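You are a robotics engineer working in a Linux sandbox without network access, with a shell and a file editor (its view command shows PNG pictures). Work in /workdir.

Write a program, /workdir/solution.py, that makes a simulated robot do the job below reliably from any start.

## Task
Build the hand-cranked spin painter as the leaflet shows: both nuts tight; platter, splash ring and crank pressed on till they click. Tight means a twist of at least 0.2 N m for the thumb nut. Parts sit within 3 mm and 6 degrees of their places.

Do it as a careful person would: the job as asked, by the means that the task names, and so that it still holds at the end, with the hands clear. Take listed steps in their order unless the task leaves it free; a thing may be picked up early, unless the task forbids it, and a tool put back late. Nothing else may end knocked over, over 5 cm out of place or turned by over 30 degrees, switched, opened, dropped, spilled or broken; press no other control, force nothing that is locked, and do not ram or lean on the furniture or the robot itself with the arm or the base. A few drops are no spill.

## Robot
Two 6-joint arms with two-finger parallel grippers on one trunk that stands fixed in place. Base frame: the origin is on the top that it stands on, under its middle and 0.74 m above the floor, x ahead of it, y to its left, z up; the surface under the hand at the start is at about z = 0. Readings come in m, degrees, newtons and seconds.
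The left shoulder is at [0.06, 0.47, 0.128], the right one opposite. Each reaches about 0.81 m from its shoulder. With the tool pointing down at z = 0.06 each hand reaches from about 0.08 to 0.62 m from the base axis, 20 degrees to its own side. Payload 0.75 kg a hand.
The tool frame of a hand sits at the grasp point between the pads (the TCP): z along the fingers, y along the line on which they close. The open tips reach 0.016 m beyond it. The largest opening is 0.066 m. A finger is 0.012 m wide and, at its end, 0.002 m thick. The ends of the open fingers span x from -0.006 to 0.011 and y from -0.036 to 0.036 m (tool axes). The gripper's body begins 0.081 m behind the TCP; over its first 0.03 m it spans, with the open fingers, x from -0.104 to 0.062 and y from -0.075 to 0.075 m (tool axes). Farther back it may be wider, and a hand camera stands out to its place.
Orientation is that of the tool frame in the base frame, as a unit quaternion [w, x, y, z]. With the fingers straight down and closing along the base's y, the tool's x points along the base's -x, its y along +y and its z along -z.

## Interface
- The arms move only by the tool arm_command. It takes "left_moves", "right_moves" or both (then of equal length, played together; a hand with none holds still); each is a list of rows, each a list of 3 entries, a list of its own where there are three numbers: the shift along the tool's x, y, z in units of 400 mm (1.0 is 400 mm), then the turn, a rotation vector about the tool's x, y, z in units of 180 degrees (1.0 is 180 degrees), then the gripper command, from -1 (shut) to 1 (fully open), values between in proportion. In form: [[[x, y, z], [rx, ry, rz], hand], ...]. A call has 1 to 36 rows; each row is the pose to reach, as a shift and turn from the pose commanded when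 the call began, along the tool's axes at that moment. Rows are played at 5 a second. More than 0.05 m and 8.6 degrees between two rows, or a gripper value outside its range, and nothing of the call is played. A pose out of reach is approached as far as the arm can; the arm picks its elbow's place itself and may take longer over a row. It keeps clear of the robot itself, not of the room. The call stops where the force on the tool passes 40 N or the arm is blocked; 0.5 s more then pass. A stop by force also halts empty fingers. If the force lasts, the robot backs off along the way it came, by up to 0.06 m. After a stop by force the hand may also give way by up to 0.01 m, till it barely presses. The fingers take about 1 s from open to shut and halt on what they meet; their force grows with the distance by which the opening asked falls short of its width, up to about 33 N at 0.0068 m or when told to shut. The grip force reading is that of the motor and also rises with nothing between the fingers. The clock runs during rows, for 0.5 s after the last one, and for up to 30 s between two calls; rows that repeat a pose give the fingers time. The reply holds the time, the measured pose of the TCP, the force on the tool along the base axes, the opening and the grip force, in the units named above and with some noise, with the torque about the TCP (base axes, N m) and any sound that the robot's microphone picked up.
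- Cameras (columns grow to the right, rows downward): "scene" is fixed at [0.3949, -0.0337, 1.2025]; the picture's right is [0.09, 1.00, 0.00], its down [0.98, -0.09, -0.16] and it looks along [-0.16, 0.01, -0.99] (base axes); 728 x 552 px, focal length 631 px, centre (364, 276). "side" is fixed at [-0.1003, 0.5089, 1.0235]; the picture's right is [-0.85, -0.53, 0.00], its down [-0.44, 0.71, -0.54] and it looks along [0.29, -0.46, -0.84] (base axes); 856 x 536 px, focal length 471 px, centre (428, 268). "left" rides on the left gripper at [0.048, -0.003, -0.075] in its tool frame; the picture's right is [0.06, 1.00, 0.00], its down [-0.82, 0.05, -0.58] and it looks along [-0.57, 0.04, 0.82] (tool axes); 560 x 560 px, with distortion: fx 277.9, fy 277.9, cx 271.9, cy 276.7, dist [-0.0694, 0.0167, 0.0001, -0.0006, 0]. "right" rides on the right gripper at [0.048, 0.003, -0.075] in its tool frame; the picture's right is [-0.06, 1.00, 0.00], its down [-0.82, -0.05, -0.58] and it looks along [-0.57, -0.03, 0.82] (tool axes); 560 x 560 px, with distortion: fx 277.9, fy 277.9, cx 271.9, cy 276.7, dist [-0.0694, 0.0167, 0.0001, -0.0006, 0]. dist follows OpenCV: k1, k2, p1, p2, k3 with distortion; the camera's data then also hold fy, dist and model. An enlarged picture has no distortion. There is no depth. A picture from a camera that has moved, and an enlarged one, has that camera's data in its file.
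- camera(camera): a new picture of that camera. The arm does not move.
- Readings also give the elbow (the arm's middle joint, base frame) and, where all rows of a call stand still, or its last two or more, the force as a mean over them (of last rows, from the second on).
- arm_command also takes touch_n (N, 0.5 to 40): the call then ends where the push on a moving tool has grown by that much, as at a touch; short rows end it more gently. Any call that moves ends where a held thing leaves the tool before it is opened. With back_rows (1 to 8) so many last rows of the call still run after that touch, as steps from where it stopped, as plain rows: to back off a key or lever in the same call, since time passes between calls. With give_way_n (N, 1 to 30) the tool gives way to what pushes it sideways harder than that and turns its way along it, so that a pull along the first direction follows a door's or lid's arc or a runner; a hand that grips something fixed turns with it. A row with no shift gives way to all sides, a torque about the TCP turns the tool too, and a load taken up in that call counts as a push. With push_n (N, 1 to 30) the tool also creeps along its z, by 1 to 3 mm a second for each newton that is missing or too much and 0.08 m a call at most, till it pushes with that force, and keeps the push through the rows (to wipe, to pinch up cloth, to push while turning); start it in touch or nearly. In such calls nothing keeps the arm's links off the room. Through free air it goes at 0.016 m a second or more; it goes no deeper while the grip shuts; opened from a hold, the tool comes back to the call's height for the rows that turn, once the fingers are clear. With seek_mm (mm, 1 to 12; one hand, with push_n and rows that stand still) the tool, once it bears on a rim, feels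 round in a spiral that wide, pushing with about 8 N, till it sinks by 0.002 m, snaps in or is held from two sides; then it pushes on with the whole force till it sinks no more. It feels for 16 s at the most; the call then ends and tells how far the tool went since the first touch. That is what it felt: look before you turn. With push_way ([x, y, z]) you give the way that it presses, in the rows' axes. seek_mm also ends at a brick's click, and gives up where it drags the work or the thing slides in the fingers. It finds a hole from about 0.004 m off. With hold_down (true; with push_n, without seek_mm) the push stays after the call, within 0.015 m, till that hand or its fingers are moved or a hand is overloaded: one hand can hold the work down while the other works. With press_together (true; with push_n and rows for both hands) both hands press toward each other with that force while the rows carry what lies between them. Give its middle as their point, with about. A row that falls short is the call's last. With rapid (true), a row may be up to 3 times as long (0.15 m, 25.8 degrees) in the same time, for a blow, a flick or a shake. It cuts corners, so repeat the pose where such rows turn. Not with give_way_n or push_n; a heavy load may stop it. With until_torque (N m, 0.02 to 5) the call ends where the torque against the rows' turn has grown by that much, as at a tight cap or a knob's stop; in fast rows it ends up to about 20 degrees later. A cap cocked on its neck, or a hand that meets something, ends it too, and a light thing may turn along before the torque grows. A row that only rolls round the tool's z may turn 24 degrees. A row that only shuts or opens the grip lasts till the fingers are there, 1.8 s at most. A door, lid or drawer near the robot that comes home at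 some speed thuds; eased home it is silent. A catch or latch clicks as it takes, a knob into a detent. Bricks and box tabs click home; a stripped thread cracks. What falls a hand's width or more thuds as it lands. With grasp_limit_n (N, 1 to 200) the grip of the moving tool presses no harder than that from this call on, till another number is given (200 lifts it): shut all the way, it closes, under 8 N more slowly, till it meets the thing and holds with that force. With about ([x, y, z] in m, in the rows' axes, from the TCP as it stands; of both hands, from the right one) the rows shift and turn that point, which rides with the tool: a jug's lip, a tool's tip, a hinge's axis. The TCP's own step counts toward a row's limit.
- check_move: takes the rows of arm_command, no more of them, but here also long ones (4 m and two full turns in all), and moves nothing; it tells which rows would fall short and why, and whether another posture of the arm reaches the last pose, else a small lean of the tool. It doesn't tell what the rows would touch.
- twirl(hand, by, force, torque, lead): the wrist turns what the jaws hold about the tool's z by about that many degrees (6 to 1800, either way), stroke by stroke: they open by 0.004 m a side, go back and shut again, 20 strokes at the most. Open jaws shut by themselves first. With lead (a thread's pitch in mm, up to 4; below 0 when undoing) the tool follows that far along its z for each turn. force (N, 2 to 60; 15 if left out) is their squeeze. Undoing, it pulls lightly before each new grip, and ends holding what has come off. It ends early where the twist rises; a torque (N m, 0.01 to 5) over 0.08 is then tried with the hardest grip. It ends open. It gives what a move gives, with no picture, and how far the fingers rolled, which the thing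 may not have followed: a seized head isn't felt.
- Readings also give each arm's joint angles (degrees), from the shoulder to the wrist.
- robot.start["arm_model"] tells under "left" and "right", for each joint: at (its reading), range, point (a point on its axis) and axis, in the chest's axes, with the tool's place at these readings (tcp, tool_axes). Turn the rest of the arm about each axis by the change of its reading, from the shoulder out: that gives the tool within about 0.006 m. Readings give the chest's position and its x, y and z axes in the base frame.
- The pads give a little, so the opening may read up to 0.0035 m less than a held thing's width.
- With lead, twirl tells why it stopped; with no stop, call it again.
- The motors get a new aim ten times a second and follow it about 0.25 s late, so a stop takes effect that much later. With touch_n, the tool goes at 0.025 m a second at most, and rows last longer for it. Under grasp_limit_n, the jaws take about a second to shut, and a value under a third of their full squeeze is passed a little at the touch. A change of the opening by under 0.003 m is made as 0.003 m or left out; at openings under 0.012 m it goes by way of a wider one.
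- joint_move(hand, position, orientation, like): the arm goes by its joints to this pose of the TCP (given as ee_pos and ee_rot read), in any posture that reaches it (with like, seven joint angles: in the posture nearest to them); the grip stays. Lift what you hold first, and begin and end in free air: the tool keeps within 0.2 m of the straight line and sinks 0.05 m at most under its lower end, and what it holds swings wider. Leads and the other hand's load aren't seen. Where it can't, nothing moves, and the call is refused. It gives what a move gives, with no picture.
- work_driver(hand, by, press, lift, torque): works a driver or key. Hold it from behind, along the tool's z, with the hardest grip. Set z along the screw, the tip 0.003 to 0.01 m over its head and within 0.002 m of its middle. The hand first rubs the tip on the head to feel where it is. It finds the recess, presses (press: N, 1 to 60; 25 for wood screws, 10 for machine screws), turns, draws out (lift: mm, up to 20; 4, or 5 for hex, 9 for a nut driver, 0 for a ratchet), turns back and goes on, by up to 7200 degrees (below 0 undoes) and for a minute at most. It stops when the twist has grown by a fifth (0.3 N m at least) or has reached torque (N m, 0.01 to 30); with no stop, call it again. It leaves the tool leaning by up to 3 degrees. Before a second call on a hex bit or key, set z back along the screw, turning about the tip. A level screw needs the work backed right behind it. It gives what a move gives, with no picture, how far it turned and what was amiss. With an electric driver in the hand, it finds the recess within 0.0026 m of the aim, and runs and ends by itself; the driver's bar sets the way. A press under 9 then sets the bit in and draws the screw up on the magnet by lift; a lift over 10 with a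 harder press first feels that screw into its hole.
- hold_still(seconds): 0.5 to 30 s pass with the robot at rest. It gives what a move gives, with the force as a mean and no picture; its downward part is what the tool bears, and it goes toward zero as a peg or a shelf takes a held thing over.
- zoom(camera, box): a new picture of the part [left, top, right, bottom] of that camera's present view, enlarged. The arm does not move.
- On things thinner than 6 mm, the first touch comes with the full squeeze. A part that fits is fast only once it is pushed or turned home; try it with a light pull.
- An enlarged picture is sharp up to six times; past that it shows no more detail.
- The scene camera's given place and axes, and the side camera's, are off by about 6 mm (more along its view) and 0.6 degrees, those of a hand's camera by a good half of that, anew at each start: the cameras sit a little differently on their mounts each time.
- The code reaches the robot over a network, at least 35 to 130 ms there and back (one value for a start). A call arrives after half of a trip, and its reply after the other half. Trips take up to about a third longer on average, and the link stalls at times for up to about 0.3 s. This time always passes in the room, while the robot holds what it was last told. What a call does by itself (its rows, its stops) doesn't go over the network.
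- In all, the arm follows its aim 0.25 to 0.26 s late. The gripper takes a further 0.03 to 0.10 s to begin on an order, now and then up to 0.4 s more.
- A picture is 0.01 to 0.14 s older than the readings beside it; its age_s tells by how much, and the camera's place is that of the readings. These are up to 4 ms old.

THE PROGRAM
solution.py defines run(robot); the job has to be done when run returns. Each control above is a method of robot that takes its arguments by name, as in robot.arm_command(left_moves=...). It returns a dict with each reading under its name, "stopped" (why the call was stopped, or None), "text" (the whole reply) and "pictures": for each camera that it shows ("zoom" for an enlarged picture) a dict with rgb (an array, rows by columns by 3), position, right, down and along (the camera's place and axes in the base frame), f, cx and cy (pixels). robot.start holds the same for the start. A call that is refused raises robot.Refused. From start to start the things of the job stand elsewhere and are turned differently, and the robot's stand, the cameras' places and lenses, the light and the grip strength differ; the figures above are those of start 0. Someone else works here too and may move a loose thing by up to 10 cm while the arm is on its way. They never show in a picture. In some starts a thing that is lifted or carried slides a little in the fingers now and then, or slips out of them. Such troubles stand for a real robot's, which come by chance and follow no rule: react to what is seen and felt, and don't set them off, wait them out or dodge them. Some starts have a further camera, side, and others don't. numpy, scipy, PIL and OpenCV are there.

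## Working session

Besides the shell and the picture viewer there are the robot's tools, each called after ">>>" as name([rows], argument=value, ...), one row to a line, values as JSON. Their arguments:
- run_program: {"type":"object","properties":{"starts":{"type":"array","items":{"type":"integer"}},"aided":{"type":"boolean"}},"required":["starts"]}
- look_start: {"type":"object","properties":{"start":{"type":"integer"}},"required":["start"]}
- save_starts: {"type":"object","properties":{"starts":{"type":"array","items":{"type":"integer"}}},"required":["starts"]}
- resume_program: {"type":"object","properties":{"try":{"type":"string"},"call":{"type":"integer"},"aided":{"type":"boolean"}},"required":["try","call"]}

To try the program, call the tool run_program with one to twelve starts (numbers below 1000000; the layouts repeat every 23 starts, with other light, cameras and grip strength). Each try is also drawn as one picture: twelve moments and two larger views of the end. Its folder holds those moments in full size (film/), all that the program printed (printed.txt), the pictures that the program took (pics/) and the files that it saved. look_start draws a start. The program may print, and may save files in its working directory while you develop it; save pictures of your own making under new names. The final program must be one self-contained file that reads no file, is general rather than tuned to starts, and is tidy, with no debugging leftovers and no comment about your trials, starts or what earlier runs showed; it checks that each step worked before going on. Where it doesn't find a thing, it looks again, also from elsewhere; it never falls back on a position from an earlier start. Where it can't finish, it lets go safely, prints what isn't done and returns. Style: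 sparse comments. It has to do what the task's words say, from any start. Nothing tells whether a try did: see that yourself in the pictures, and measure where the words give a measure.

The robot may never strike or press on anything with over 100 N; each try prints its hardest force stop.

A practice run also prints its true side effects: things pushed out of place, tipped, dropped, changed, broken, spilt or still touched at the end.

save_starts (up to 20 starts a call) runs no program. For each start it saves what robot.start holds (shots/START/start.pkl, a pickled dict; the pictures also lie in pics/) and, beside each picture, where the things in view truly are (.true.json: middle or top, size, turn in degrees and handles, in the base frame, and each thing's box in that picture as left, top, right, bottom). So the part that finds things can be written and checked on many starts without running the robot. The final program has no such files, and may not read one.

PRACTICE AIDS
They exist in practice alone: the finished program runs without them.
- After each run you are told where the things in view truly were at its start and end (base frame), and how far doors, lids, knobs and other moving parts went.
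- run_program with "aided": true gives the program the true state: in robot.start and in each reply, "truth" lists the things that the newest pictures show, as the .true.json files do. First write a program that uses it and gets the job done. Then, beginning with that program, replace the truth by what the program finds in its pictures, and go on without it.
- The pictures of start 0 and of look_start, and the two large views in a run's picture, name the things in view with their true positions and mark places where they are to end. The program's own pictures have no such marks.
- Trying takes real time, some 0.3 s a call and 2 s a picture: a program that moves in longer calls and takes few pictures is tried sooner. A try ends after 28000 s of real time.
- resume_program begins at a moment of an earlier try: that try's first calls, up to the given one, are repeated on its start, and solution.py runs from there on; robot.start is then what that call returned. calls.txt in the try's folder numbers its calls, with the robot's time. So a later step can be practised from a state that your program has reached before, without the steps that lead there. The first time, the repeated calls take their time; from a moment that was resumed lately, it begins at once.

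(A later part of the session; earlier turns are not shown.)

```bash
cd /workdir; cat src/g_room.py src/e_kinds.py
```

```text
# ---------------------------------------------------------------- room and routes

class Part:
    def __init__(self, kind, T, score=1.0):
        self.kind, self.T, self.score, self.fitted = kind, T, score, False

    @property
    def solids(self):
        return placed(self.kind.solids, self.T)

    @property
    def footprint(self):
        return footprint(apply(self.T, self.kind.hull))


def footprint(points):
    return cv2.convexHull((points[:, :2] / MM).astype(np.float32))


def overlap(a, b):
    return cv2.intersectConvexConvex(a, b)[0] / min(cv2.contourArea(a), cv2.contourArea(b))


class Room:
    """What stands on the table, and ways for an arm to get past it."""

    SHEET = np.mgrid[0:1, -0.21:0.211:0.015, 0:0.31:0.015].reshape(3, -1).T
    TENT = np.r_[apply(turn(1, 30 * DEG), SHEET), apply(shift(0.305) @ turn(1, -30 * DEG), SHEET)]
    CRUISE = 0.085

    def __init__(self, arms):
        self.parts, self.leaflet, self.spread = [], None, [0.0]
        self.tried = []
        feet = [shift(*arm.shoulder[:2]) for arm in arms]
        self.feet = [[Round(50, 0, 70)], *([Round(118, 0, 15).moved(T)] for T in feet)]
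        pole = Round(28, 0, 450).moved(shift(z=0.08) @ turn(1, -20 * DEG))
        self.body = hull([*sum(self.feet, []), pole, *(Round(70, 15, 110).moved(T) for T in feet)])
        self.dice = np.random.default_rng(0)

    def solids(self, *skip):
        return [solid for part in self.parts if part not in skip for solid in part.solids]

    def taken(self):
        """Footprints of the robot and the leaflet."""
        return [footprint(hull(foot)) for foot in self.feet] + [footprint(apply(self.leaflet, self.TENT))]

    def rise(self, part, T):
        """How far over a pose a part has to be to be clear of what stands in or under it."""
        points = hull(self.solids(part))
        inside = box(*np.array([part.kind.hull.min(0) - UP, part.kind.hull.max(0) + UP]) / MM).moved(T).distance(points) < 0
        return HOVER + max(0.0, points[inside, 2].max(initial=0) - T[2, 3]) * upright(T)

    def obstacles(self, *skip):
        """Points, each with the distance to keep from it."""
        groups = [(self.body, 5 * MM)] + [(apply(part.T, part.kind.hull), 0) for part in self.parts if part not in skip]
        if self.leaflet is not None:
            groups.append((apply(self.leaflet, self.TENT), 14 * MM))
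        return np.concatenate([np.c_[points, np.full(len(points), pad)] for points, pad in groups])

    def clearance(self, arm, q, width, obstacles, load=()):
        """The least room, up to 3 cm, round arm, hand and load; the table is not counted."""
        shoulder, elbow, _, tool = arm.stand() @ np.array(arm.chain(q + arm.bias(q)))
        hand = placed([*HAND, *fingers(width), *load], tool)
        near = obstacles[norm(obstacles[:, :3] - tool[:3, 3]) < 0.26]
        high = obstacles[obstacles[:, 2] > 0.15]
        gaps = [(solid.distance(near[:, :3]) - near[:, 3]).min(initial=0.03) for solid in hand]
        gaps.append((FOREARM.moved(elbow).distance(high[:, :3]) - high[:, 3]).min(initial=0.03))
        # Walls may stand close beyond the shoulder, the outermost part and the leaflet.
        side, corners = np.sign(arm.shoulder[1]), hull(hand[:len(HAND)])
        outermost = max(side * arm.shoulder[1] - 0.02, *(side * y for y in self.spread))
        walls = [outermost + 0.11 - (side * corners[:, 1]).max(),
                 max(0.112, outermost + 0.13 - side * arm.shoulder[1])
                 - (side * (apply(shoulder, UPPER_ARM.hull) - arm.shoulder)[:, 1]).max()]
        if self.leaflet is not None:
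            walls.append(self.leaflet[0, 3] + 0.25 - corners[:, 0].max())
        return min(*gaps, max(min(walls), 4 * min(walls)), corners[:, 2].min() - 0.01)

    @staticmethod
    def via(arm, q, height, radius):
        """Joints for the tool raised to a height and, as asked or as needed, drawn in towards the shoulder."""
        T = arm.tool(q)
        T[2, 3] = max(T[2, 3], height)
        out = (T[:3, 3] - arm.shoulder) * (1, 1, 0)
        pulls = (norm(out) - radius if radius else 0) + np.arange(0, 0.3, 0.01)
        options = arm.joints(np.array([shift(*-pull * unit(out)) for pull in pulls]) @ T)
        return options[np.isfinite(options[:, 0]).argmax()]

    def route(self, arm, goal, width, load=()):
        """Waypoints from where the arm is to some joints: up, across at cruising height and down, or round about."""
        obstacles, ends = self.obstacles(), np.array([arm.q, goal])
        tools, hand = arm.tool(ends), hull([*fingers(width), *load])
        at_ends = np.array([self.clearance(arm, q, width, obstacles, load) for q in ends])
        lows = np.array([apply(T, hand)[:, 2].min() for T in tools])

        def spare(q):
            T = arm.tool(q)
            away = T[:3, 3] - tools[:, :3, 3]
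            over = apply(T, hand)[:, 2].min() - min(self.CRUISE, *(lows + 2 * (norm(away[:, :2]) - 0.025).clip(0)))
            wanted = min(18 * MM, *(at_ends - 2 * MM + 0.15 * norm(away)))
            return over + 8 * MM if over < -8 * MM else self.clearance(arm, q, width, obstacles, load) - wanted

        heights = self.CRUISE + (tools[:, 2, 3] - lows).max() + np.array([0, 0.035, 0.07, 0.11, 0.16])
        usual = [self.via(arm, q, *way) for q in ends for way in itertools.product(heights, (None, 0.45, 0.33))]
        for count, allowance in ((0, 0), (60, 0), (200, -4 * MM)):
            others = ends + self.dice.normal(size=(count, 2, 6)) * (9, 10, 13, 0, 12, 30) * DEG
            stops = [q for q in [*usual, *others.reshape(-1, 6)] if arm.allows(q) and spare(q) >= allowance]
            way = shortest_way(arm, np.array([*ends, *stops]), lambda q: spare(q) >= allowance)
            if way is not None:
                return way
        raise Failed("there is no clear way for the arm")


def shortest_way(arm, stops, free):
    """The shortest chain of stops from the first to the second along which all joints are free, or None."""
    tips = arm.tool(stops)[:, :3, 3]
    lengths = norm(tips - tips[:, None]) + 0.08 * abs(stops - stops[:, None]).max(-1) + 0.02
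    clear = functools.cache(lambda a, b: all(map(free, arm.rows([stops[b]], stops[a], 0.02))))
    for _ in range(300):
        before, chain = dijkstra(lengths, indices=0, return_predecessors=True)[1], [1]
        if before[1] < 0:
            return None
        while chain[0]:
            chain.insert(0, before[chain[0]])
        legs = [sorted(leg) for leg in zip(chain, chain[1:])]
        a, b = next((leg for leg in legs if not clear(*leg)), (0, 0))
        if a == b:
            return list(stops[chain[1:]])
        lengths[a, b] = lengths[b, a] = 0
    return None


Stance = collections.namedtuple("Stance", "cost tool hover")
Plan = collections.namedtuple("Plan", "cost part goal seat arm grip pick place")
HOVER = 0.022
SURE = 0.75
LEAN = 62 * DEG


def spun(T, period):
    """All poses in which a part looks as it does at T."""
    return T @ turn(2, np.arange(0, 2 * np.pi - 1e-3, period or 15 * DEG))


def stances(arm, tools, rise, lean=LEAN):
    """The usable ones of these tool poses, cheapest first, with the joints that hover over each."""
    tools = tools[(-tools[:, 2, 2] > np.cos(lean)) & (abs(tools[:, 2, 1]) < 0.3)]
    if not len(tools):
        return []
    q, hover = arm.joints(tools), arm.joints(shift(z=rise) @ tools)
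    leans = np.arccos(np.clip(-tools[:, 2, 2], -1, 1))
    costs = (leans / (15 * DEG)) ** 2 + ((50 - hover[:, 2] / DEG).clip(0) / 14) ** 2 + (q[:, 5] / (130 * DEG)) ** 4
    usable = np.isfinite(costs) & (hover[:, 2] > 22 * DEG)
    return sorted((Stance(*s) for s in zip(costs[usable], tools[usable], hover[usable])), key=lambda s: s.cost)


def best_stance(room, arm, options, width, obstacles, bound):
    best = Stance(bound, None, None)
    for stance in options:
        if stance.cost >= best.cost:
            break
        gap = min(room.clearance(arm, q, width, obstacles) for q in (arm.joints(stance.tool), stance.hover))
        tried = sum(norm(difference(stance.tool, T) * (20, 20, 20, 1, 1, 0.5)) < 0.15 for T in room.tried)
        cost = stance.cost + (max(0.0, 10 * MM - gap) / (5 * MM)) ** 2 + 2 * tried ** 2
        if gap > 1.5 * MM and cost < best.cost and hull(placed(fingers(width)[::2], stance.tool))[:, 2].min() > -2.5 * MM:
            best = stance._replace(cost=cost)
    return best if best.tool is not None else None


def pick_rise(kind, T, G):
    """How far over its grip the hand waits and looks."""
    return HOVER + max(0.0, apply(T, kind.hull)[:, 2].max() - (T @ G @ PINCH)[2, 3])


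def plan_carry(room, arms, part, start, goals, seat=None, bound=40.0):
    """The cheapest arm, grip and stances for carrying a part to one of some poses, on a seat or not; or None."""
    kind, obstacles, choices, best = part.kind, room.obstacles(part), [], None
    rise, lean = (room.rise(part, goals[0]), seat.lean) if seat else (HOVER, LEAN)
    for arm, grip in itertools.product(arms, GRIPS[kind][:1] if seat else GRIPS[kind]):
        for G in grip.tools:
            places = stances(arm, goals @ G, rise, lean)
            picks = places and stances(arm, spun(start, kind.period) @ G, pick_rise(kind, start, G))
            if picks:
                choices.append((picks[0].cost + places[0].cost, arm, grip, G, picks, places))
    for least, arm, grip, G, picks, places in sorted(choices, key=lambda choice: choice[0]):
        if least >= bound:
            break
        pick = best_stance(room, arm, picks, grip.opening, obstacles, bound - places[0].cost)
        place = pick and best_stance(room, arm, places, grip.opening, obstacles, bound - pick.cost)
        if place:
            bound = pick.cost + place.cost
            best = Plan(bound, part, place.tool @ inv(G), seat, arm, grip, pick, place)
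    return best


def free_spots(room, arms, part):
    """Some places on the table with room for a part, in easy reach of one arm or of both."""
    spots = np.mgrid[0.08:room.leaflet[0, 3]:0.015, -0.33:0.331:0.015].reshape(2, -1).T
    outlines = room.taken() + [other.footprint for other in room.parts if other is not part]
    gaps = np.array([min(-cv2.pointPolygonTest(outline, tuple(spot / MM), True) for outline in outlines)
                     for spot in spots]) * MM - part.kind.radius
    spots, crowded = spots[gaps > 0.015], ((0.05 - gaps[gaps > 0.015]).clip(0) / 0.02) ** 2
    reach = np.array([((norm(spots - arm.shoulder[:2]) - 0.38) / 0.1) ** 2 for arm in arms])
    chosen = []
    for costs in (*reach, reach.sum(0)):
        few = []
        for spot in spots[np.argsort(costs + crowded)]:
            if len(few) < 3 and all(norm(spot - other) > 0.06 for other in few):
                few.append(spot)
        chosen += few
    return chosen


def plan_relay(room, arms, part, goals, seat, bound):
    """A first carry to a free spot, from which a second one gets the part to its seat; or None."""
    best = None
    for spot in free_spots(room, arms, part):
        first = plan_carry(room, arms, part, part.T, spun(shift(*spot), 0), None, bound)
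        second = first and plan_carry(room, arms, part, first.goal, goals, seat, bound - first.cost)
        if second:
            best = first._replace(cost=first.cost + second.cost)
            bound = best.cost - 0.5
    return best


def plan_turn(room, arms, part, bound):
    """A carry that leaves a lying part on its side, but so that a hand can then set it upright; or None."""
    best, rest = None, inv(flat(*part.T[:2, 3], 0.0, yaw_of(part.T))) @ part.T
    for spot in free_spots(room, arms, part):
        for T in spun(shift(*spot), 45 * DEG) @ rest:
            first = plan_carry(room, arms, part, part.T, T[None], None, bound)
            second = first and plan_carry(room, arms, part, T, spun(shift(*spot), 0), None, bound - first.cost)
            if second:
                best = first._replace(cost=first.cost + second.cost)
                bound = best.cost - 0.5
    return best


# ---------------------------------------------------------------- the kit

SMALL, MEDIUM, LARGE, POST = -58.8, -13.5, 66.8, 145.0


def lying(height, slope=0.0, side=1):
    return shift(z=height * MM) @ turn(1, slope * DEG) @ turn(0, side * np.pi / 2)


def inverted(height):
    return shift(z=height * MM) @ turn(0, np.pi)


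class Kind:
    """A sort of part: z up from its underside, x along it. It looks alike every `period` degrees."""

    def __init__(self, name, paints, solids, period=0, rests=(), coloured=None):
        self.name, self.paints, self.solids, self.period = name, paints.split(), solids, period * DEG
        self.coloured = solids[:coloured]
        points = hull(self.coloured)
        self.coloured_hull = points[ConvexHull(points).vertices]
        self.rests = list(rests) or [np.eye(4)]
        self.hull = hull(solids)
        self.height, self.radius = self.hull[:, 2].max(), norm(self.hull[:, :2]).max()


def gear(count, *steps):
    heights = [10] + [top for _, top in steps]
    return [Round(1.25 * count + 2.3, 0, 10, count=count)] + [
        Round(radius, low, top, bevel=1) for (radius, top), low in zip(steps, heights)]


BASE = Kind("base", "brown", [Block((-165, -62.3, 0), (165, 62.3, 16.5))]
            + [Round(3, 18, 47, bevel=1, x=x) for x in (SMALL, MEDIUM, LARGE)]
            + [Round(4, 18, 76, bevel=1, x=x) for x in (-POST, POST)], 360, coloured=1)
COLLAR = Kind("axle collar", "white", [Round(10, 0, 8, bore=3.35)])
SMALL_GEAR = Kind("small gear", "blue", gear(12, (9.95, 26), (5.9, 50), (4, 60)), 30)
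MEDIUM_GEAR = Kind("medium gear", "red", gear(24, (10, 26)), 15)
LARGE_GEAR = Kind("large gear", "yellow", gear(40, (12, 26), (7, 40), (4, 52)), 9)
SPACER = Kind("long spacer", "black", [Round(11, 0, 35, bore=4.45)])
BRIDGE = Kind("bridge plate", "white", [Block((-163, -24, 0), (163, 24, 8), [(-POST, 4.7), (POST, 4.7), (LARGE, 7.7)]),
                                        Round(12, 8, 17, bore=6.6, x=SMALL)], 360, [shift(z=12 * MM), np.eye(4)], 1)
WASHER = Kind("washer", "white", [Round(12, 0, 2, bore=4.35)], 0, [shift(z=13 * MM)])
NUT = Kind("thumb nut", "brass", [Round(13.1, 2.8, 13.3).showing(
    (polygon(13, 12, 15), 4.3), (polygon(13, 12, 15), 13.3), (circle(4.3), 13.3))], 30)
TUB = Kind("splash tub", "pink", [Round(62, 0, 56, bore=58.85), Round(58.85, 0, 4, bore=15), Round(15.7, 4, 11, bore=12.55)])
PLATTER = Kind("platter", "black sheen", [
    Round(39.4, 12, 14.8).showing((polygon(39.4, 20), 14.5), (polygon(38.4, 20), 15.8)),
    Block((-16.4, -16.4, 15.8), (16.4, 16.4, 25)).showing(
        (polygon(16.4, 4, 45), 15.8), (polygon(16.4, 4, 45), 25), (polygon(15.3, 4, 45), 26.7))], 90)
CANVAS = Kind("small blank canvas", "cream", [Block((-24.9, -24.9, 0), (24.9, 24.9, 17.4))], 90)
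RING = Kind("splash ring", "white", [
    Round(66.1, 0, 9.2, bore=46.2).showing((circle(66.1), 9.2), (circle(46.2), 6.2)),
    Round(49.4, 9.2, 22.4, bore=46.2).showing((circle(49.4), 22.4), (circle(46.2), 22.4))])
CRANK = Kind("crank", "green", [Round(12, 0, 14, bore=4.15), Block((10, -6.3, 0), (45.8, 6.3, 7)),
                                Round(8, 7, 33.4, bevel=1.8, x=38)], 360,
             [lying(12, 6), lying(12, 6, -1), np.eye(4)], 2)
WASHER_REST = Kind("washer rest", "brown", [Block((-45, -16, 0), (45, 16, 5))]
                   + [Block((x - 5, -16, 5), (x + 5, 16, 13)) for x in (-26, 26)], 180)
BRIDGE_REST = Kind("bridge rest", "brown", [Block((-94, -8, 0), (94, 8, 4))]
                   + [Block((x - 6, -22, 0), (x + 6, 22, 12)) for x in (-100, 100)], 180)
LEAFLET = placed([Block((0, -210, 0), (0.5, 210, 305))], turn(1, 30 * DEG))


class Grip:
    """Where the fingertips pinch a part (mm), and the part's width there. With a roll they come from its side."""

    def __init__(self, width, z, x=0.0, y=0.0, yaws=(0, 180), force=200, rolls=(0,), pitch=60, faces=None):
        self.width, self.force, self.opening = width * MM, force, min((width + 12) * MM, Arm.OPEN)
        self.height, self.faces = z * MM, faces
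        self.tools = [shift(x * MM, y * MM, z * MM) @ turn(0, roll * DEG)
                      @ tool_pose(5 * MM * abs(np.sin(lean)) * UP, yaw * DEG, lean) @ inv(PINCH)
                      for roll in rolls for yaw in yaws for lean in np.arange(-pitch, pitch + 1, 10) * DEG]

    def fits(self, width):
        return max(self.width - 4.5 * MM, 0.8 * MM) < width < self.width + 3 * MM


GRIPS = {
    COLLAR: [Grip(20, 2.8, yaws=[0])],
    SMALL_GEAR: [Grip(19.9, 15, yaws=[0, 15])],
    MEDIUM_GEAR: [Grip(20, 14, yaws=[0])],
    LARGE_GEAR: [Grip(24, 14, yaws=[0])],
    SPACER: [Grip(22, 20, yaws=[0])],
    BRIDGE: [Grip(48, 1.5)],
    WASHER: [Grip(24, -2.5, yaws=[0])],
    NUT: [Grip(26, 2.5, x=-3.5, yaws=[0])],
    TUB: [Grip(31.4, 5.5, yaws=[0])],
    PLATTER: [Grip(33.4, 17.5, yaws=[0])],
    CANVAS: [Grip(49.8, 5, yaws=[0], force=12)],
    RING: [Grip(3.2, 11, y=47.8)],
    CRANK: [Grip(24, 5), Grip(16, 22, x=38, yaws=[90, -90]),
            *(Grip(16, 22, x=38, y=-4 * up, yaws=[90, -90], rolls=[-90 * up], pitch=20) for up in (1, -1)),
            *(Grip(14, 7, y=-5 * up, rolls=np.array([-90, -75, -105]) * up, pitch=40, faces=UP) for up in (1, -1))],
}


class Seat:
    """A part's place on the base (mm): where it ends, at what height it meets its host, how far the hand may lean."""

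    def __init__(self, kind, x, z, mouth, host=BASE, lean=62, yaw=0, period=None):
        self.kind, self.host, self.depth, self.lean = kind, host, (mouth - z) * MM, lean * DEG
        self.at, self.period = flat(x * MM, 0, z * MM, yaw * DEG), period * DEG if period else kind.period


SEATS = [*(Seat(COLLAR, x, 18, 47) for x in (SMALL, MEDIUM, LARGE)),
         Seat(SMALL_GEAR, SMALL, 26, 47), Seat(MEDIUM_GEAR, MEDIUM, 26, 47), Seat(LARGE_GEAR, LARGE, 26, 47),
         *(Seat(SPACER, x, 18, 76) for x in (-POST, POST)),
         Seat(BRIDGE, 0, 53, 77),
         *(Seat(WASHER, x, 61, 76) for x in (-POST, POST)),
         *(Seat(NUT, x, 63, 76, lean=5) for x in (-POST, POST)),
         Seat(TUB, SMALL, 61, 70, BRIDGE), Seat(PLATTER, SMALL, 75.7, 86, SMALL_GEAR, lean=15),
         Seat(CANVAS, SMALL, 91, 102.5, PLATTER), Seat(RING, SMALL, 111, 117, TUB, lean=15, yaw=90, period=180),
         Seat(CRANK, LARGE, 66, 78, LARGE_GEAR, lean=15)]
KIT = collections.Counter([BASE, *(seat.kind for seat in SEATS)])
STACKS = [{WASHER, WASHER_REST}, {BRIDGE, BRIDGE_REST}]
MESHES = {MEDIUM_GEAR: SMALL_GEAR, LARGE_GEAR: MEDIUM_GEAR}
PRESSED = {PLATTER, RING, CRANK}
```

```bash
cd /workdir; cat src/f_find.py src/d_fit.py; cat dev/main.py dev/mk.py dev/devwrap.py
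```

```text
# ---------------------------------------------------------------- finding parts

# Brightness, red over green and green over blue, as logarithms against the table: middle and tolerance.
PAINTS = {
    "table": ((-0.1, 0.0, 0.0), (0.7, 0.1, 0.12)),
    "white": ((0.1, -0.15, -0.26), (0.7, 0.13, 0.15)),
    "cream": ((0.1, -0.13, -0.22), (0.7, 0.13, 0.13)),
    "black": ((-1.1, -0.11, -0.2), (0.85, 0.14, 0.17)),
    "sheen": ((-0.6, -0.14, -0.25), (1.1, 0.14, 0.18)),
    "brown": ((-0.65, 0.05, -0.13), (0.55, 0.13, 0.13)),
    "brass": ((-0.2, 0.03, 0.5), (0.9, 0.3, 0.36)),
    "yellow": ((-0.25, 0.0, 0.95), (0.8, 0.22, 0.5)),
    "red": ((-0.55, 0.72, -0.25), (0.8, 0.35, 0.25)),
    "blue": ((-0.75, -0.47, -0.57), (0.9, 0.28, 0.28)),
    "pink": ((-0.2, 0.33, -0.42), (0.8, 0.27, 0.22)),
    "green": ((-0.6, -0.42, 0.15), (0.9, 0.28, 0.28)),
}
WORK_AREA = np.array([[-0.14, -0.76], [0.74, 0.62]])


def table_tone(picture):
    spots = np.mgrid[0:0.5:0.01, -0.5:0.5:0.01, 0:1].reshape(3, -1).T
    tones = sample(picture.tones, picture.project(spots[in_sight(picture, spots, picture.blinds)]))
    return np.median(tones[(tones[:, 0] - tones[:, 2] > 0.15) & (tones[:, 1] > np.log(80))], 0)


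def painted(picture, paint, points=None):
    """Where a picture has a paint's colour: at these points, or as a mask."""
    tones = picture.tones if points is None else sample(picture.tones, picture.project(points))
    middle, tolerance = np.float32(PAINTS[paint])
    mix = np.float32([[1 / 3, 1, 0], [1 / 3, -1, 1], [1 / 3, 0, -1]])
    return ((((tones - picture.table) @ mix - middle) / tolerance) ** 2).sum(-1) < 1


def colour_share(kind, T, picture, others=()):
    points = np.concatenate([apply(T @ solid.at, solid.core) for solid in kind.coloured])
    seen = in_sight(picture, points, [*others, *picture.blinds, *placed(kind.solids[len(kind.coloured):], T) * (kind is CRANK)])
    return max(painted(picture, paint, points[seen]).mean() for paint in kind.paints) if seen.sum() > 3 else 0.0


def patches(mask, least):
    contours, nesting = cv2.findContours(mask.astype(np.uint8), cv2.RETR_CCOMP, cv2.CHAIN_APPROX_SIMPLE)
    return [c for k, c in enumerate(contours) if nesting[0, k, 3] < 0 and cv2.contourArea(c) > least]


def blobs(picture, paint):
    """Outlines of the patches of a paint, and of the lumps into which they part at their necks."""
    mask = cv2.morphologyEx(painted(picture, paint).astype(np.uint8), cv2.MORPH_OPEN, np.ones((2, 2), np.uint8))
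    wholes = patches(mask, 30)
    depth = cv2.distanceTransform(cv2.fillPoly(mask, wholes, 1), cv2.DIST_L2, 5)
    found = [cv2.convexHull(c).astype(np.float32) for c in wholes]
    for neck in (2, 4, 8, 14, 24, 40):
        lumps = patches(depth > neck, neck)
        for whole in wholes:
            own = [c for c in lumps if cv2.pointPolygonTest(whole, c[0, 0].tolist(), False) >= 0]
            if len(own) > 1:
                found += [cv2.convexHull(np.float32(c + circle(neck, 12)).reshape(-1, 2)) for c in own]
        wholes = lumps
    return found


def centroid(polygon):
    m = cv2.moments(polygon)
    return np.array([m["m10"], m["m01"]]) / max(m["m00"], 1e-9)


def guesses(kind, blob, picture):
    """Poses in which a part would look about like this patch of colour."""
    area, middle = cv2.contourArea(blob), centroid(blob)
    found = []
    for rest in kind.rests:
        points = apply(rest, kind.coloured_hull)
        height = points[:, 2].mean()
        spot = picture.ground(middle, height)[0] * (1, 1, 0)
        if np.any(spot[:2] < WORK_AREA[0]) or np.any(spot[:2] > WORK_AREA[1]):
            continue
        span = kind.period if upright(rest) else 2 * np.pi
        trials = []
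        for yaw in np.arange(0, span, 7.5 * DEG) if span > np.pi / 4 else [0.0]:
            T = shift(*spot) @ turn(2, yaw) @ shift(*-points.mean(0)[:2])
            shape = cv2.convexHull(picture.project(apply(T, points)).astype(np.float32))
            own, off = cv2.contourArea(shape), middle - centroid(shape)
            if not 0.15 < area / (own + 1) < 4:
                break
            both = cv2.intersectConvexConvex(shape + np.float32(off), blob)[0]
            T[:2, 3] += (spot - picture.ground(middle - off, height)[0])[:2]
            trials.append((both / (own + area - both), T @ rest))
        found += [trial for k, trial in enumerate(trials)
                  if trial[0] >= max(0.45, trials[k - 1][0], trials[(k + 1) % len(trials)][0])]
    found.sort(key=lambda trial: -trial[0])
    return [T for share, T in found[:6] if share > found[0][0] - 0.15]


def upright(T):
    return T[2, 2] > 0.97


def judge(kind, T, picture, reach, others=()):
    """Fits a resting part near a pose. Returns the pose and how well its edges and its colour agree, from 0 to 1."""
    swing = kind.period / 2 if upright(T) and kind.period < 2 else (10 if kind.radius > 0.1 else 16) * DEG
    T, edges = match(kind.solids, T, picture, [reach, reach, 0, 0, 0, swing], others=others)
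    return T, edges, colour_share(kind, T, picture, others)


def sightings(picture, kinds):
    found = {paint: blobs(picture, paint) for paint in {paint for kind in kinds for paint in kind.paints}}
    for kind in kinds:
        for blob in itertools.chain(*map(found.get, kind.paints)):
            for guess in guesses(kind, blob, picture):
                whole = in_sight(picture, apply(guess, kind.coloured_hull), picture.blinds).mean()
                sharp = 2 * kind.radius * picture.f / norm(guess[:3, 3] - picture.eye)
                if whole > 0.7 and sharp > 13:
                    T, edges, colour = judge(kind, guess, picture, 4 * MM + 0.12 * kind.radius)
                    score = edges * min(1.0, colour / 0.7)
                    if score > 0.3:
                        yield kind, T, score * min(1.0, sharp / 30)


def alike(kind, a, b):
    turned = wrap(yaw_of(a) - yaw_of(b), kind.period) if kind.period > np.pi / 4 else 0
    return norm(a[:3, 3] - b[:3, 3]) < 7 * MM and a[:3, 2] @ b[:3, 2] > 0.9 and abs(turned) < 20 * DEG


def ranked(seen):
    """The sightings, best first, each scored together with those that agree with it."""
    scored = []
    for kind, T, score in seen:
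        support = sorted((s for other, U, s in seen if other is kind and alike(kind, T, U)), reverse=True)
        scored.append((kind, T, score + 0.25 * sum(support[1:4])))
    return sorted(scored, key=lambda sighting: -sighting[2])


def find_leaflet(pictures):
    """The foot of the leaflet: the pose that has paper on its sheet and bare table round its foot."""
    sheet = apply(turn(1, 30 * DEG), np.mgrid[0:1, -0.2:0.201:0.05, 0.01:0.2:0.06].reshape(3, -1).T)
    bare = np.r_[np.mgrid[-0.012:0, -0.2:0.201:0.04, 0:1].reshape(3, -1).T,
                 np.mgrid[-0.02:0.03:0.01, -0.222:0.23:0.444, 0:1].reshape(3, -1).T]
    places = np.mgrid[0.38:0.66:0.008, -0.32:0.25:0.008, 0:1].reshape(3, -1).T
    best = (-np.inf, None)
    masks = [[painted(picture, paint).astype(np.float32) for paint in ("table", "white")] for picture in pictures]
    for yaw in np.arange(-12, 13, 3) * DEG:
        score = np.zeros(len(places))
        for picture, (table, white) in zip(pictures, masks):
            for points, mask in ((sheet, white - 2 * table), (bare, table - 2 * white)):
                uv = picture.project(places[:, None] + apply(turn(2, yaw), points))
                score += (sample(mask, uv) * picture.inside(uv)).mean(1)
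        if score.max() > best[0]:
            best = score.max(), flat(*places[score.argmax()], yaw)
    foot = best[1]
    for picture in pictures[:1]:
        foot = match(LEAFLET, foot, picture, [0.02, 0.05, 0, 0, 0, 4 * DEG])[0]
    return foot


# ---------------------------------------------------------------- fitting shapes to pictures

def outline(solids, picture, others=()):
    """The pieces of edge that a picture shows, with their pixels and normals there."""
    pieces = np.concatenate([solid.edges(picture.eye) for solid in solids])
    pieces = pieces[in_sight(picture, pieces.mean(1), [*solids, *others, *picture.blinds])]
    ends = picture.project(pieces)
    return pieces.mean(1), unit(ends[:, 1] - ends[:, 0])[:, ::-1] * (1, -1)


def nudge(pivot, step):
    return pivot @ twist(step) @ inv(pivot)


def pixel_shifts(picture, points, pivot, spread):
    uv = picture.project(points)
    return uv, np.array([picture.project(apply(nudge(pivot, row), points)) - uv
                         for row in np.diag(1e-3 * spread)]) * 1e3


def contrast(across, along):
    return np.maximum(across - along, 0) / (across + along + 0.07 ** 2)


def search(solids, T, picture, pivot, spread, others=()):
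    """Tries a grid of small moves about the pivot. Returns the best pose, its score and the grid's steps."""
    points, normals = outline(placed(solids, T), picture, others)
    if len(points) < 10:
        return T, 0.0, spread
    every = 1 + len(points) // 160
    uv, shifts = pixel_shifts(picture, points[::every], pivot, spread)
    reach, cell = norm(shifts).mean(1), 1.0
    while np.prod(2 * np.floor(reach / cell) + 1) > 2500:
        cell *= 1.15
    counts = np.floor(reach / cell)
    grid = np.stack(np.meshgrid(*[np.arange(-n, n + 1) / max(n, 1) for n in counts]), -1).reshape(-1, 6)
    room = np.abs(shifts).sum(0) + 4 * cell
    low = np.maximum((uv - room).min(0), 0).astype(int)
    crop = picture.tones[low[1]:int((uv + room)[:, 1].max()), low[0]:int((uv + room)[:, 0].max())]
    if min(crop.shape[:2]) < 4 * cell:
        return T, 0.0, spread
    crop = cv2.resize(crop, None, fx=1 / cell, fy=1 / cell, interpolation=cv2.INTER_AREA)
    gx, gy = cv2.Sobel(crop, -1, 1, 0, scale=0.25), cv2.Sobel(crop, -1, 0, 1, scale=0.25)
    xx, xy, yy = (gx * gx).sum(2), (gx * gy).sum(2), (gy * gy).sum(2)
    angles = np.arange(8, dtype=np.float32)[:, None, None] * np.pi / 8
    across = (xx + yy + (xx - yy) * np.cos(2 * angles)) / 2 + xy * np.sin(2 * angles)
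    maps = contrast(across, xx + yy - across) * np.minimum(0.6 + across ** 2 / (across ** 2 + 0.002), 1.4)
    bins = np.round(np.arctan2(*normals[::every].T[::-1]) * 8 / np.pi).astype(int) % 8
    at = ((uv - low + 0.5 + np.tensordot(grid, shifts, 1)) / cell).astype(int)
    scores = maps[bins, at[..., 1].clip(0, len(xx) - 1), at[..., 0].clip(0, xx.shape[1] - 1)].mean(1)
    scores *= 1 - 0.04 * (grid ** 2).sum(1)
    return nudge(pivot, grid[scores.argmax()] * spread) @ T, scores.max(), spread / np.maximum(counts, 1)


def nearest_edges(picture, uv, normals, window):
    """How far along each normal the likeliest edge lies, and how clear it is."""
    steps = np.arange(-window - 1, window + 1.01, 0.25)
    spots = uv[:, None] + steps[:, None] * normals[:, None]
    a, b, c = (sample(picture.tones, spots + k * normals[:, None, ::-1] * (1, -1)) for k in (-1, 0, 1))
    across = norm((a + b + c)[:, 8:] - (a + b + c)[:, :-8]) ** 2 / 9
    peak = np.pad((across[:, 1:-1] >= across[:, 2:]) & (across[:, 1:-1] >= across[:, :-2]), ((0, 0), (1, 1)))
    clear = peak * contrast(across, norm(a - c)[:, 4:-4] ** 2) * np.exp(-(steps[4:-4] / window) ** 2)
    return steps[4:-4][clear.argmax(1)], clear.max(1)


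def refine(solids, T, pictures, pivot, spread, others=(), windows=(4, 3, 2, 2)):
    """Draws the shape's edges onto the pictures'. Returns the pose and the share of edges that were met."""
    x, start = np.zeros(6), T
    for window in windows:
        rows = []
        for picture in pictures:
            points, normals = outline(placed(solids, T), picture, others)
            if len(points) >= 10:
                uv, shifts = pixel_shifts(picture, points, pivot, spread)
                rows.append(((shifts * normals).sum(2).T, *nearest_edges(picture, uv, normals, window)))
        if not rows:
            return start, 0.0
        J, gaps, clear = map(np.concatenate, zip(*rows))
        weighted = J.T * clear / (1 + (2.5 * gaps / window) ** 2) * min(1, 100 / len(gaps))
        x += np.linalg.solve(weighted @ J + 4 * np.eye(6), weighted @ gaps - 4 * x)
        T = nudge(pivot, x * spread) @ start
    return T, clear.mean()


def match(solids, T, picture, spread, pivot=None, others=()):
    """Finds a shape within `spread` (three shifts, three turns about the pivot) of a pose."""
    spread = np.array(spread, float)
    at = shift(*T[:3, 3]) if pivot is None else pivot
    found, _, steps = search(solids, T, picture, at, spread, others)
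    at = shift(*found[:3, 3]) if pivot is None else pivot
    found = search(solids, found, picture, at, np.minimum(2 * steps, spread), others)[0]
    return refine(solids, found, [picture], at, spread, others)

def run(robot):
    robot = Recorder(robot); t = time.time(); k = -1
    try:
        if STATE:
            ws = loads(base64.b64decode(STATE)); robot.n = CALL
        else:
            ws = Workshop(robot); ws.prepare(); ws.part(BASE).fitted = True
            for p in ws.room.parts: dbg(p.kind.name, pose(p.T), round(p.score, 2))
        ws.ATTEMPTS = 4
        for k in range(FIRST, LAST):
            checkpoint(ws, k); dbg('==== seat', k, SEATS[k].kind.name, 'real', round(time.time() - t), 'clock', robot.t)
            try: ws.persist(SEATS[k])
            except Failed:
                print('GAVE UP', k); dbg('GAVE UP'); ws.free_hand()
                if k < 9: raise
        checkpoint(ws, LAST); ws.park(); ws.overview(); print('done', robot.t, round(time.time() - t))
    except Exception:
        dbg(traceback.format_exc()); print(k, traceback.format_exc()[-80:]); checkpoint(ws, 'x')
    finally:
        robot.save()
"""mk.py [last] | mk.py last run first [main]"""
import sys, glob, base64
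a=sys.argv[1:]; last=int(a[0]) if a else 18
head="STATE, CALL, FIRST, LAST = None, 0, 0, %d\n"%last
if len(a)>2:
    f=sorted(glob.glob(f'/workdir/runs/{a[1]}/ck_{a[2]}_*.pkl'))[0]; call=int(f[:-4].split('_')[-1])
    head="STATE, CALL, FIRST, LAST = %r, %d, %d, %d\n"%(base64.b64encode(open(f,'rb').read()).decode(),call,int(a[2].rstrip('abc')),last); print('resume',a[1],'call',call)
import os; main=os.environ.get("M","main")
open('/workdir/solution.py','w').write(''.join(open(f).read() for f in sorted(glob.glob('/workdir/src/*.py')))+open('/workdir/dev/devwrap.py').read()+head+open(f'/workdir/dev/{main}.py').read())

import pickle, time, sys, os, io, base64, zlib, traceback
np.set_printoptions(precision=2, suppress=True, linewidth=220)
_LOGF = None
_R = None
def dbg(*a):
    global _LOGF
    if _LOGF is None: _LOGF = open('dbg.txt', 'w')
    print(f'{_R.n if _R else 0:4d}', *a, file=_LOGF, flush=True)
def pose(T): return '[%.1f %.1f %.1f | %.1f tilt %.1f]' % (*(T[:3, 3] / MM), yaw_of(T) / DEG, np.arccos(np.clip(T[2, 2], -1, 1)) / DEG)
def six(d): return '(%.2f %.2f %.2f | %.2f %.2f %.2f)' % (*(d[:3] / MM), *(d[3:] / DEG))
def _named():
    out = {'K:' + k: v for k, v in globals().items() if isinstance(v, Kind)}
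    out.update({'S:%d' % i: s for i, s in enumerate(SEATS)})
    out.update({'G:%s:%d' % (k.name, i): g for k, gs in GRIPS.items() for i, g in enumerate(gs)})
    out.update({'C:' + k: v for k, v in globals().items() if isinstance(v, type) and v.__module__ == Kind.__module__})
    out['robot'] = _R
    return out
def dumps(obj):
    ids = {id(v): k for k, v in _named().items() if v is not None}
    class P(pickle.Pickler):
        def persistent_id(s, o):
            if isinstance(o, np.ndarray) and o.ndim == 3 and o.shape[0] > 200 and o.shape[1] > 200: return 'none'
            return ids.get(id(o))
    f = io.BytesIO(); P(f).dump(obj); return zlib.compress(f.getvalue())
def loads(b):
    named = _named()
    class U(pickle.Unpickler):
        def persistent_load(s, k): return named.get(k)
    return U(io.BytesIO(zlib.decompress(b))).load()
class Recorder:
    def __init__(s, robot):
        global _R
        _R = s
        s._r, s.start, s.Refused, s.log, s.n, s.npic = robot, robot.start, robot.Refused, [], 0, 0
        s.t = 0; s.fits = []; s.truths = []
    def __getattr__(s, name):
        def call(**kw):
            s.n += 1
            r = getattr(s._r, name)(**kw)
            s.t = r.get('time', s.t)
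            if name in ('camera', 'zoom'):
                s.npic += 1
                if 'truth' in r: s.truths.append((s.n, s.npic, r['truth']))
            s.log.append((name, kw, {k: v for k, v in r.items() if k not in ('pictures', 'truth')}))
            ex = [x for x in r['text'].split('\n') if not x.startswith(('left_', 'right_', 'chest', 'time', 'left joints', 'right joints', 'taken', 'hardest', 'stops so')) and 'of its own' not in x]
            if ex and name not in ('camera', 'zoom', 'check_move'): dbg(f'   [{name}]', ' | '.join(ex)[:400])
            return r
        return call
    def save(s):
        pickle.dump(({k: v for k, v in s.start.items() if k != 'pictures'}, s.log), open('log.pkl', 'wb'))
        pickle.dump(s.truths, open('truths.pkl', 'wb'))
        open('fits.pkl', 'wb').write(dumps(s.fits))
def checkpoint(ws, tag):
    views, links = ws.calibration.views, ws.calibration.links
    ws.calibration.views, ws.calibration.links = [], []
    open(f'ck_{tag}_{_R.n}.pkl', 'wb').write(dumps(ws))
    ws.calibration.views, ws.calibration.links = views, links
_pic_init = Picture.__init__
def _pi(self, *a):
    _pic_init(self, *a); self.no = _R.npic if _R else 0; self.call = _R.n if _R else 0
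Picture.__init__ = _pi
_match = match
def match(solids, T, picture, spread, pivot=None, others=()):
    out = _match(solids, T, picture, spread, pivot, others)
    f = sys._getframe(1); names = []
    while f: names.append(f.f_code.co_name); f = f.f_back
    if _R and 'sightings' not in names:
        bare = copy.copy(picture); bare.rgb = None; bare.__dict__.pop('tones', None)
        if 'find_work' in names: return out
        _R.fits.append(dict(by=names[:3], solids=solids, T=T, picture=bare, spread=spread, pivot=pivot, others=others, out=out))
        dbg('      fit', len(_R.fits) - 1, names[0] if names[0] != 'judge' else names[1], 'pic', picture.no, six(difference(out[0], T)), '%.2f' % out[1])
    return out
```

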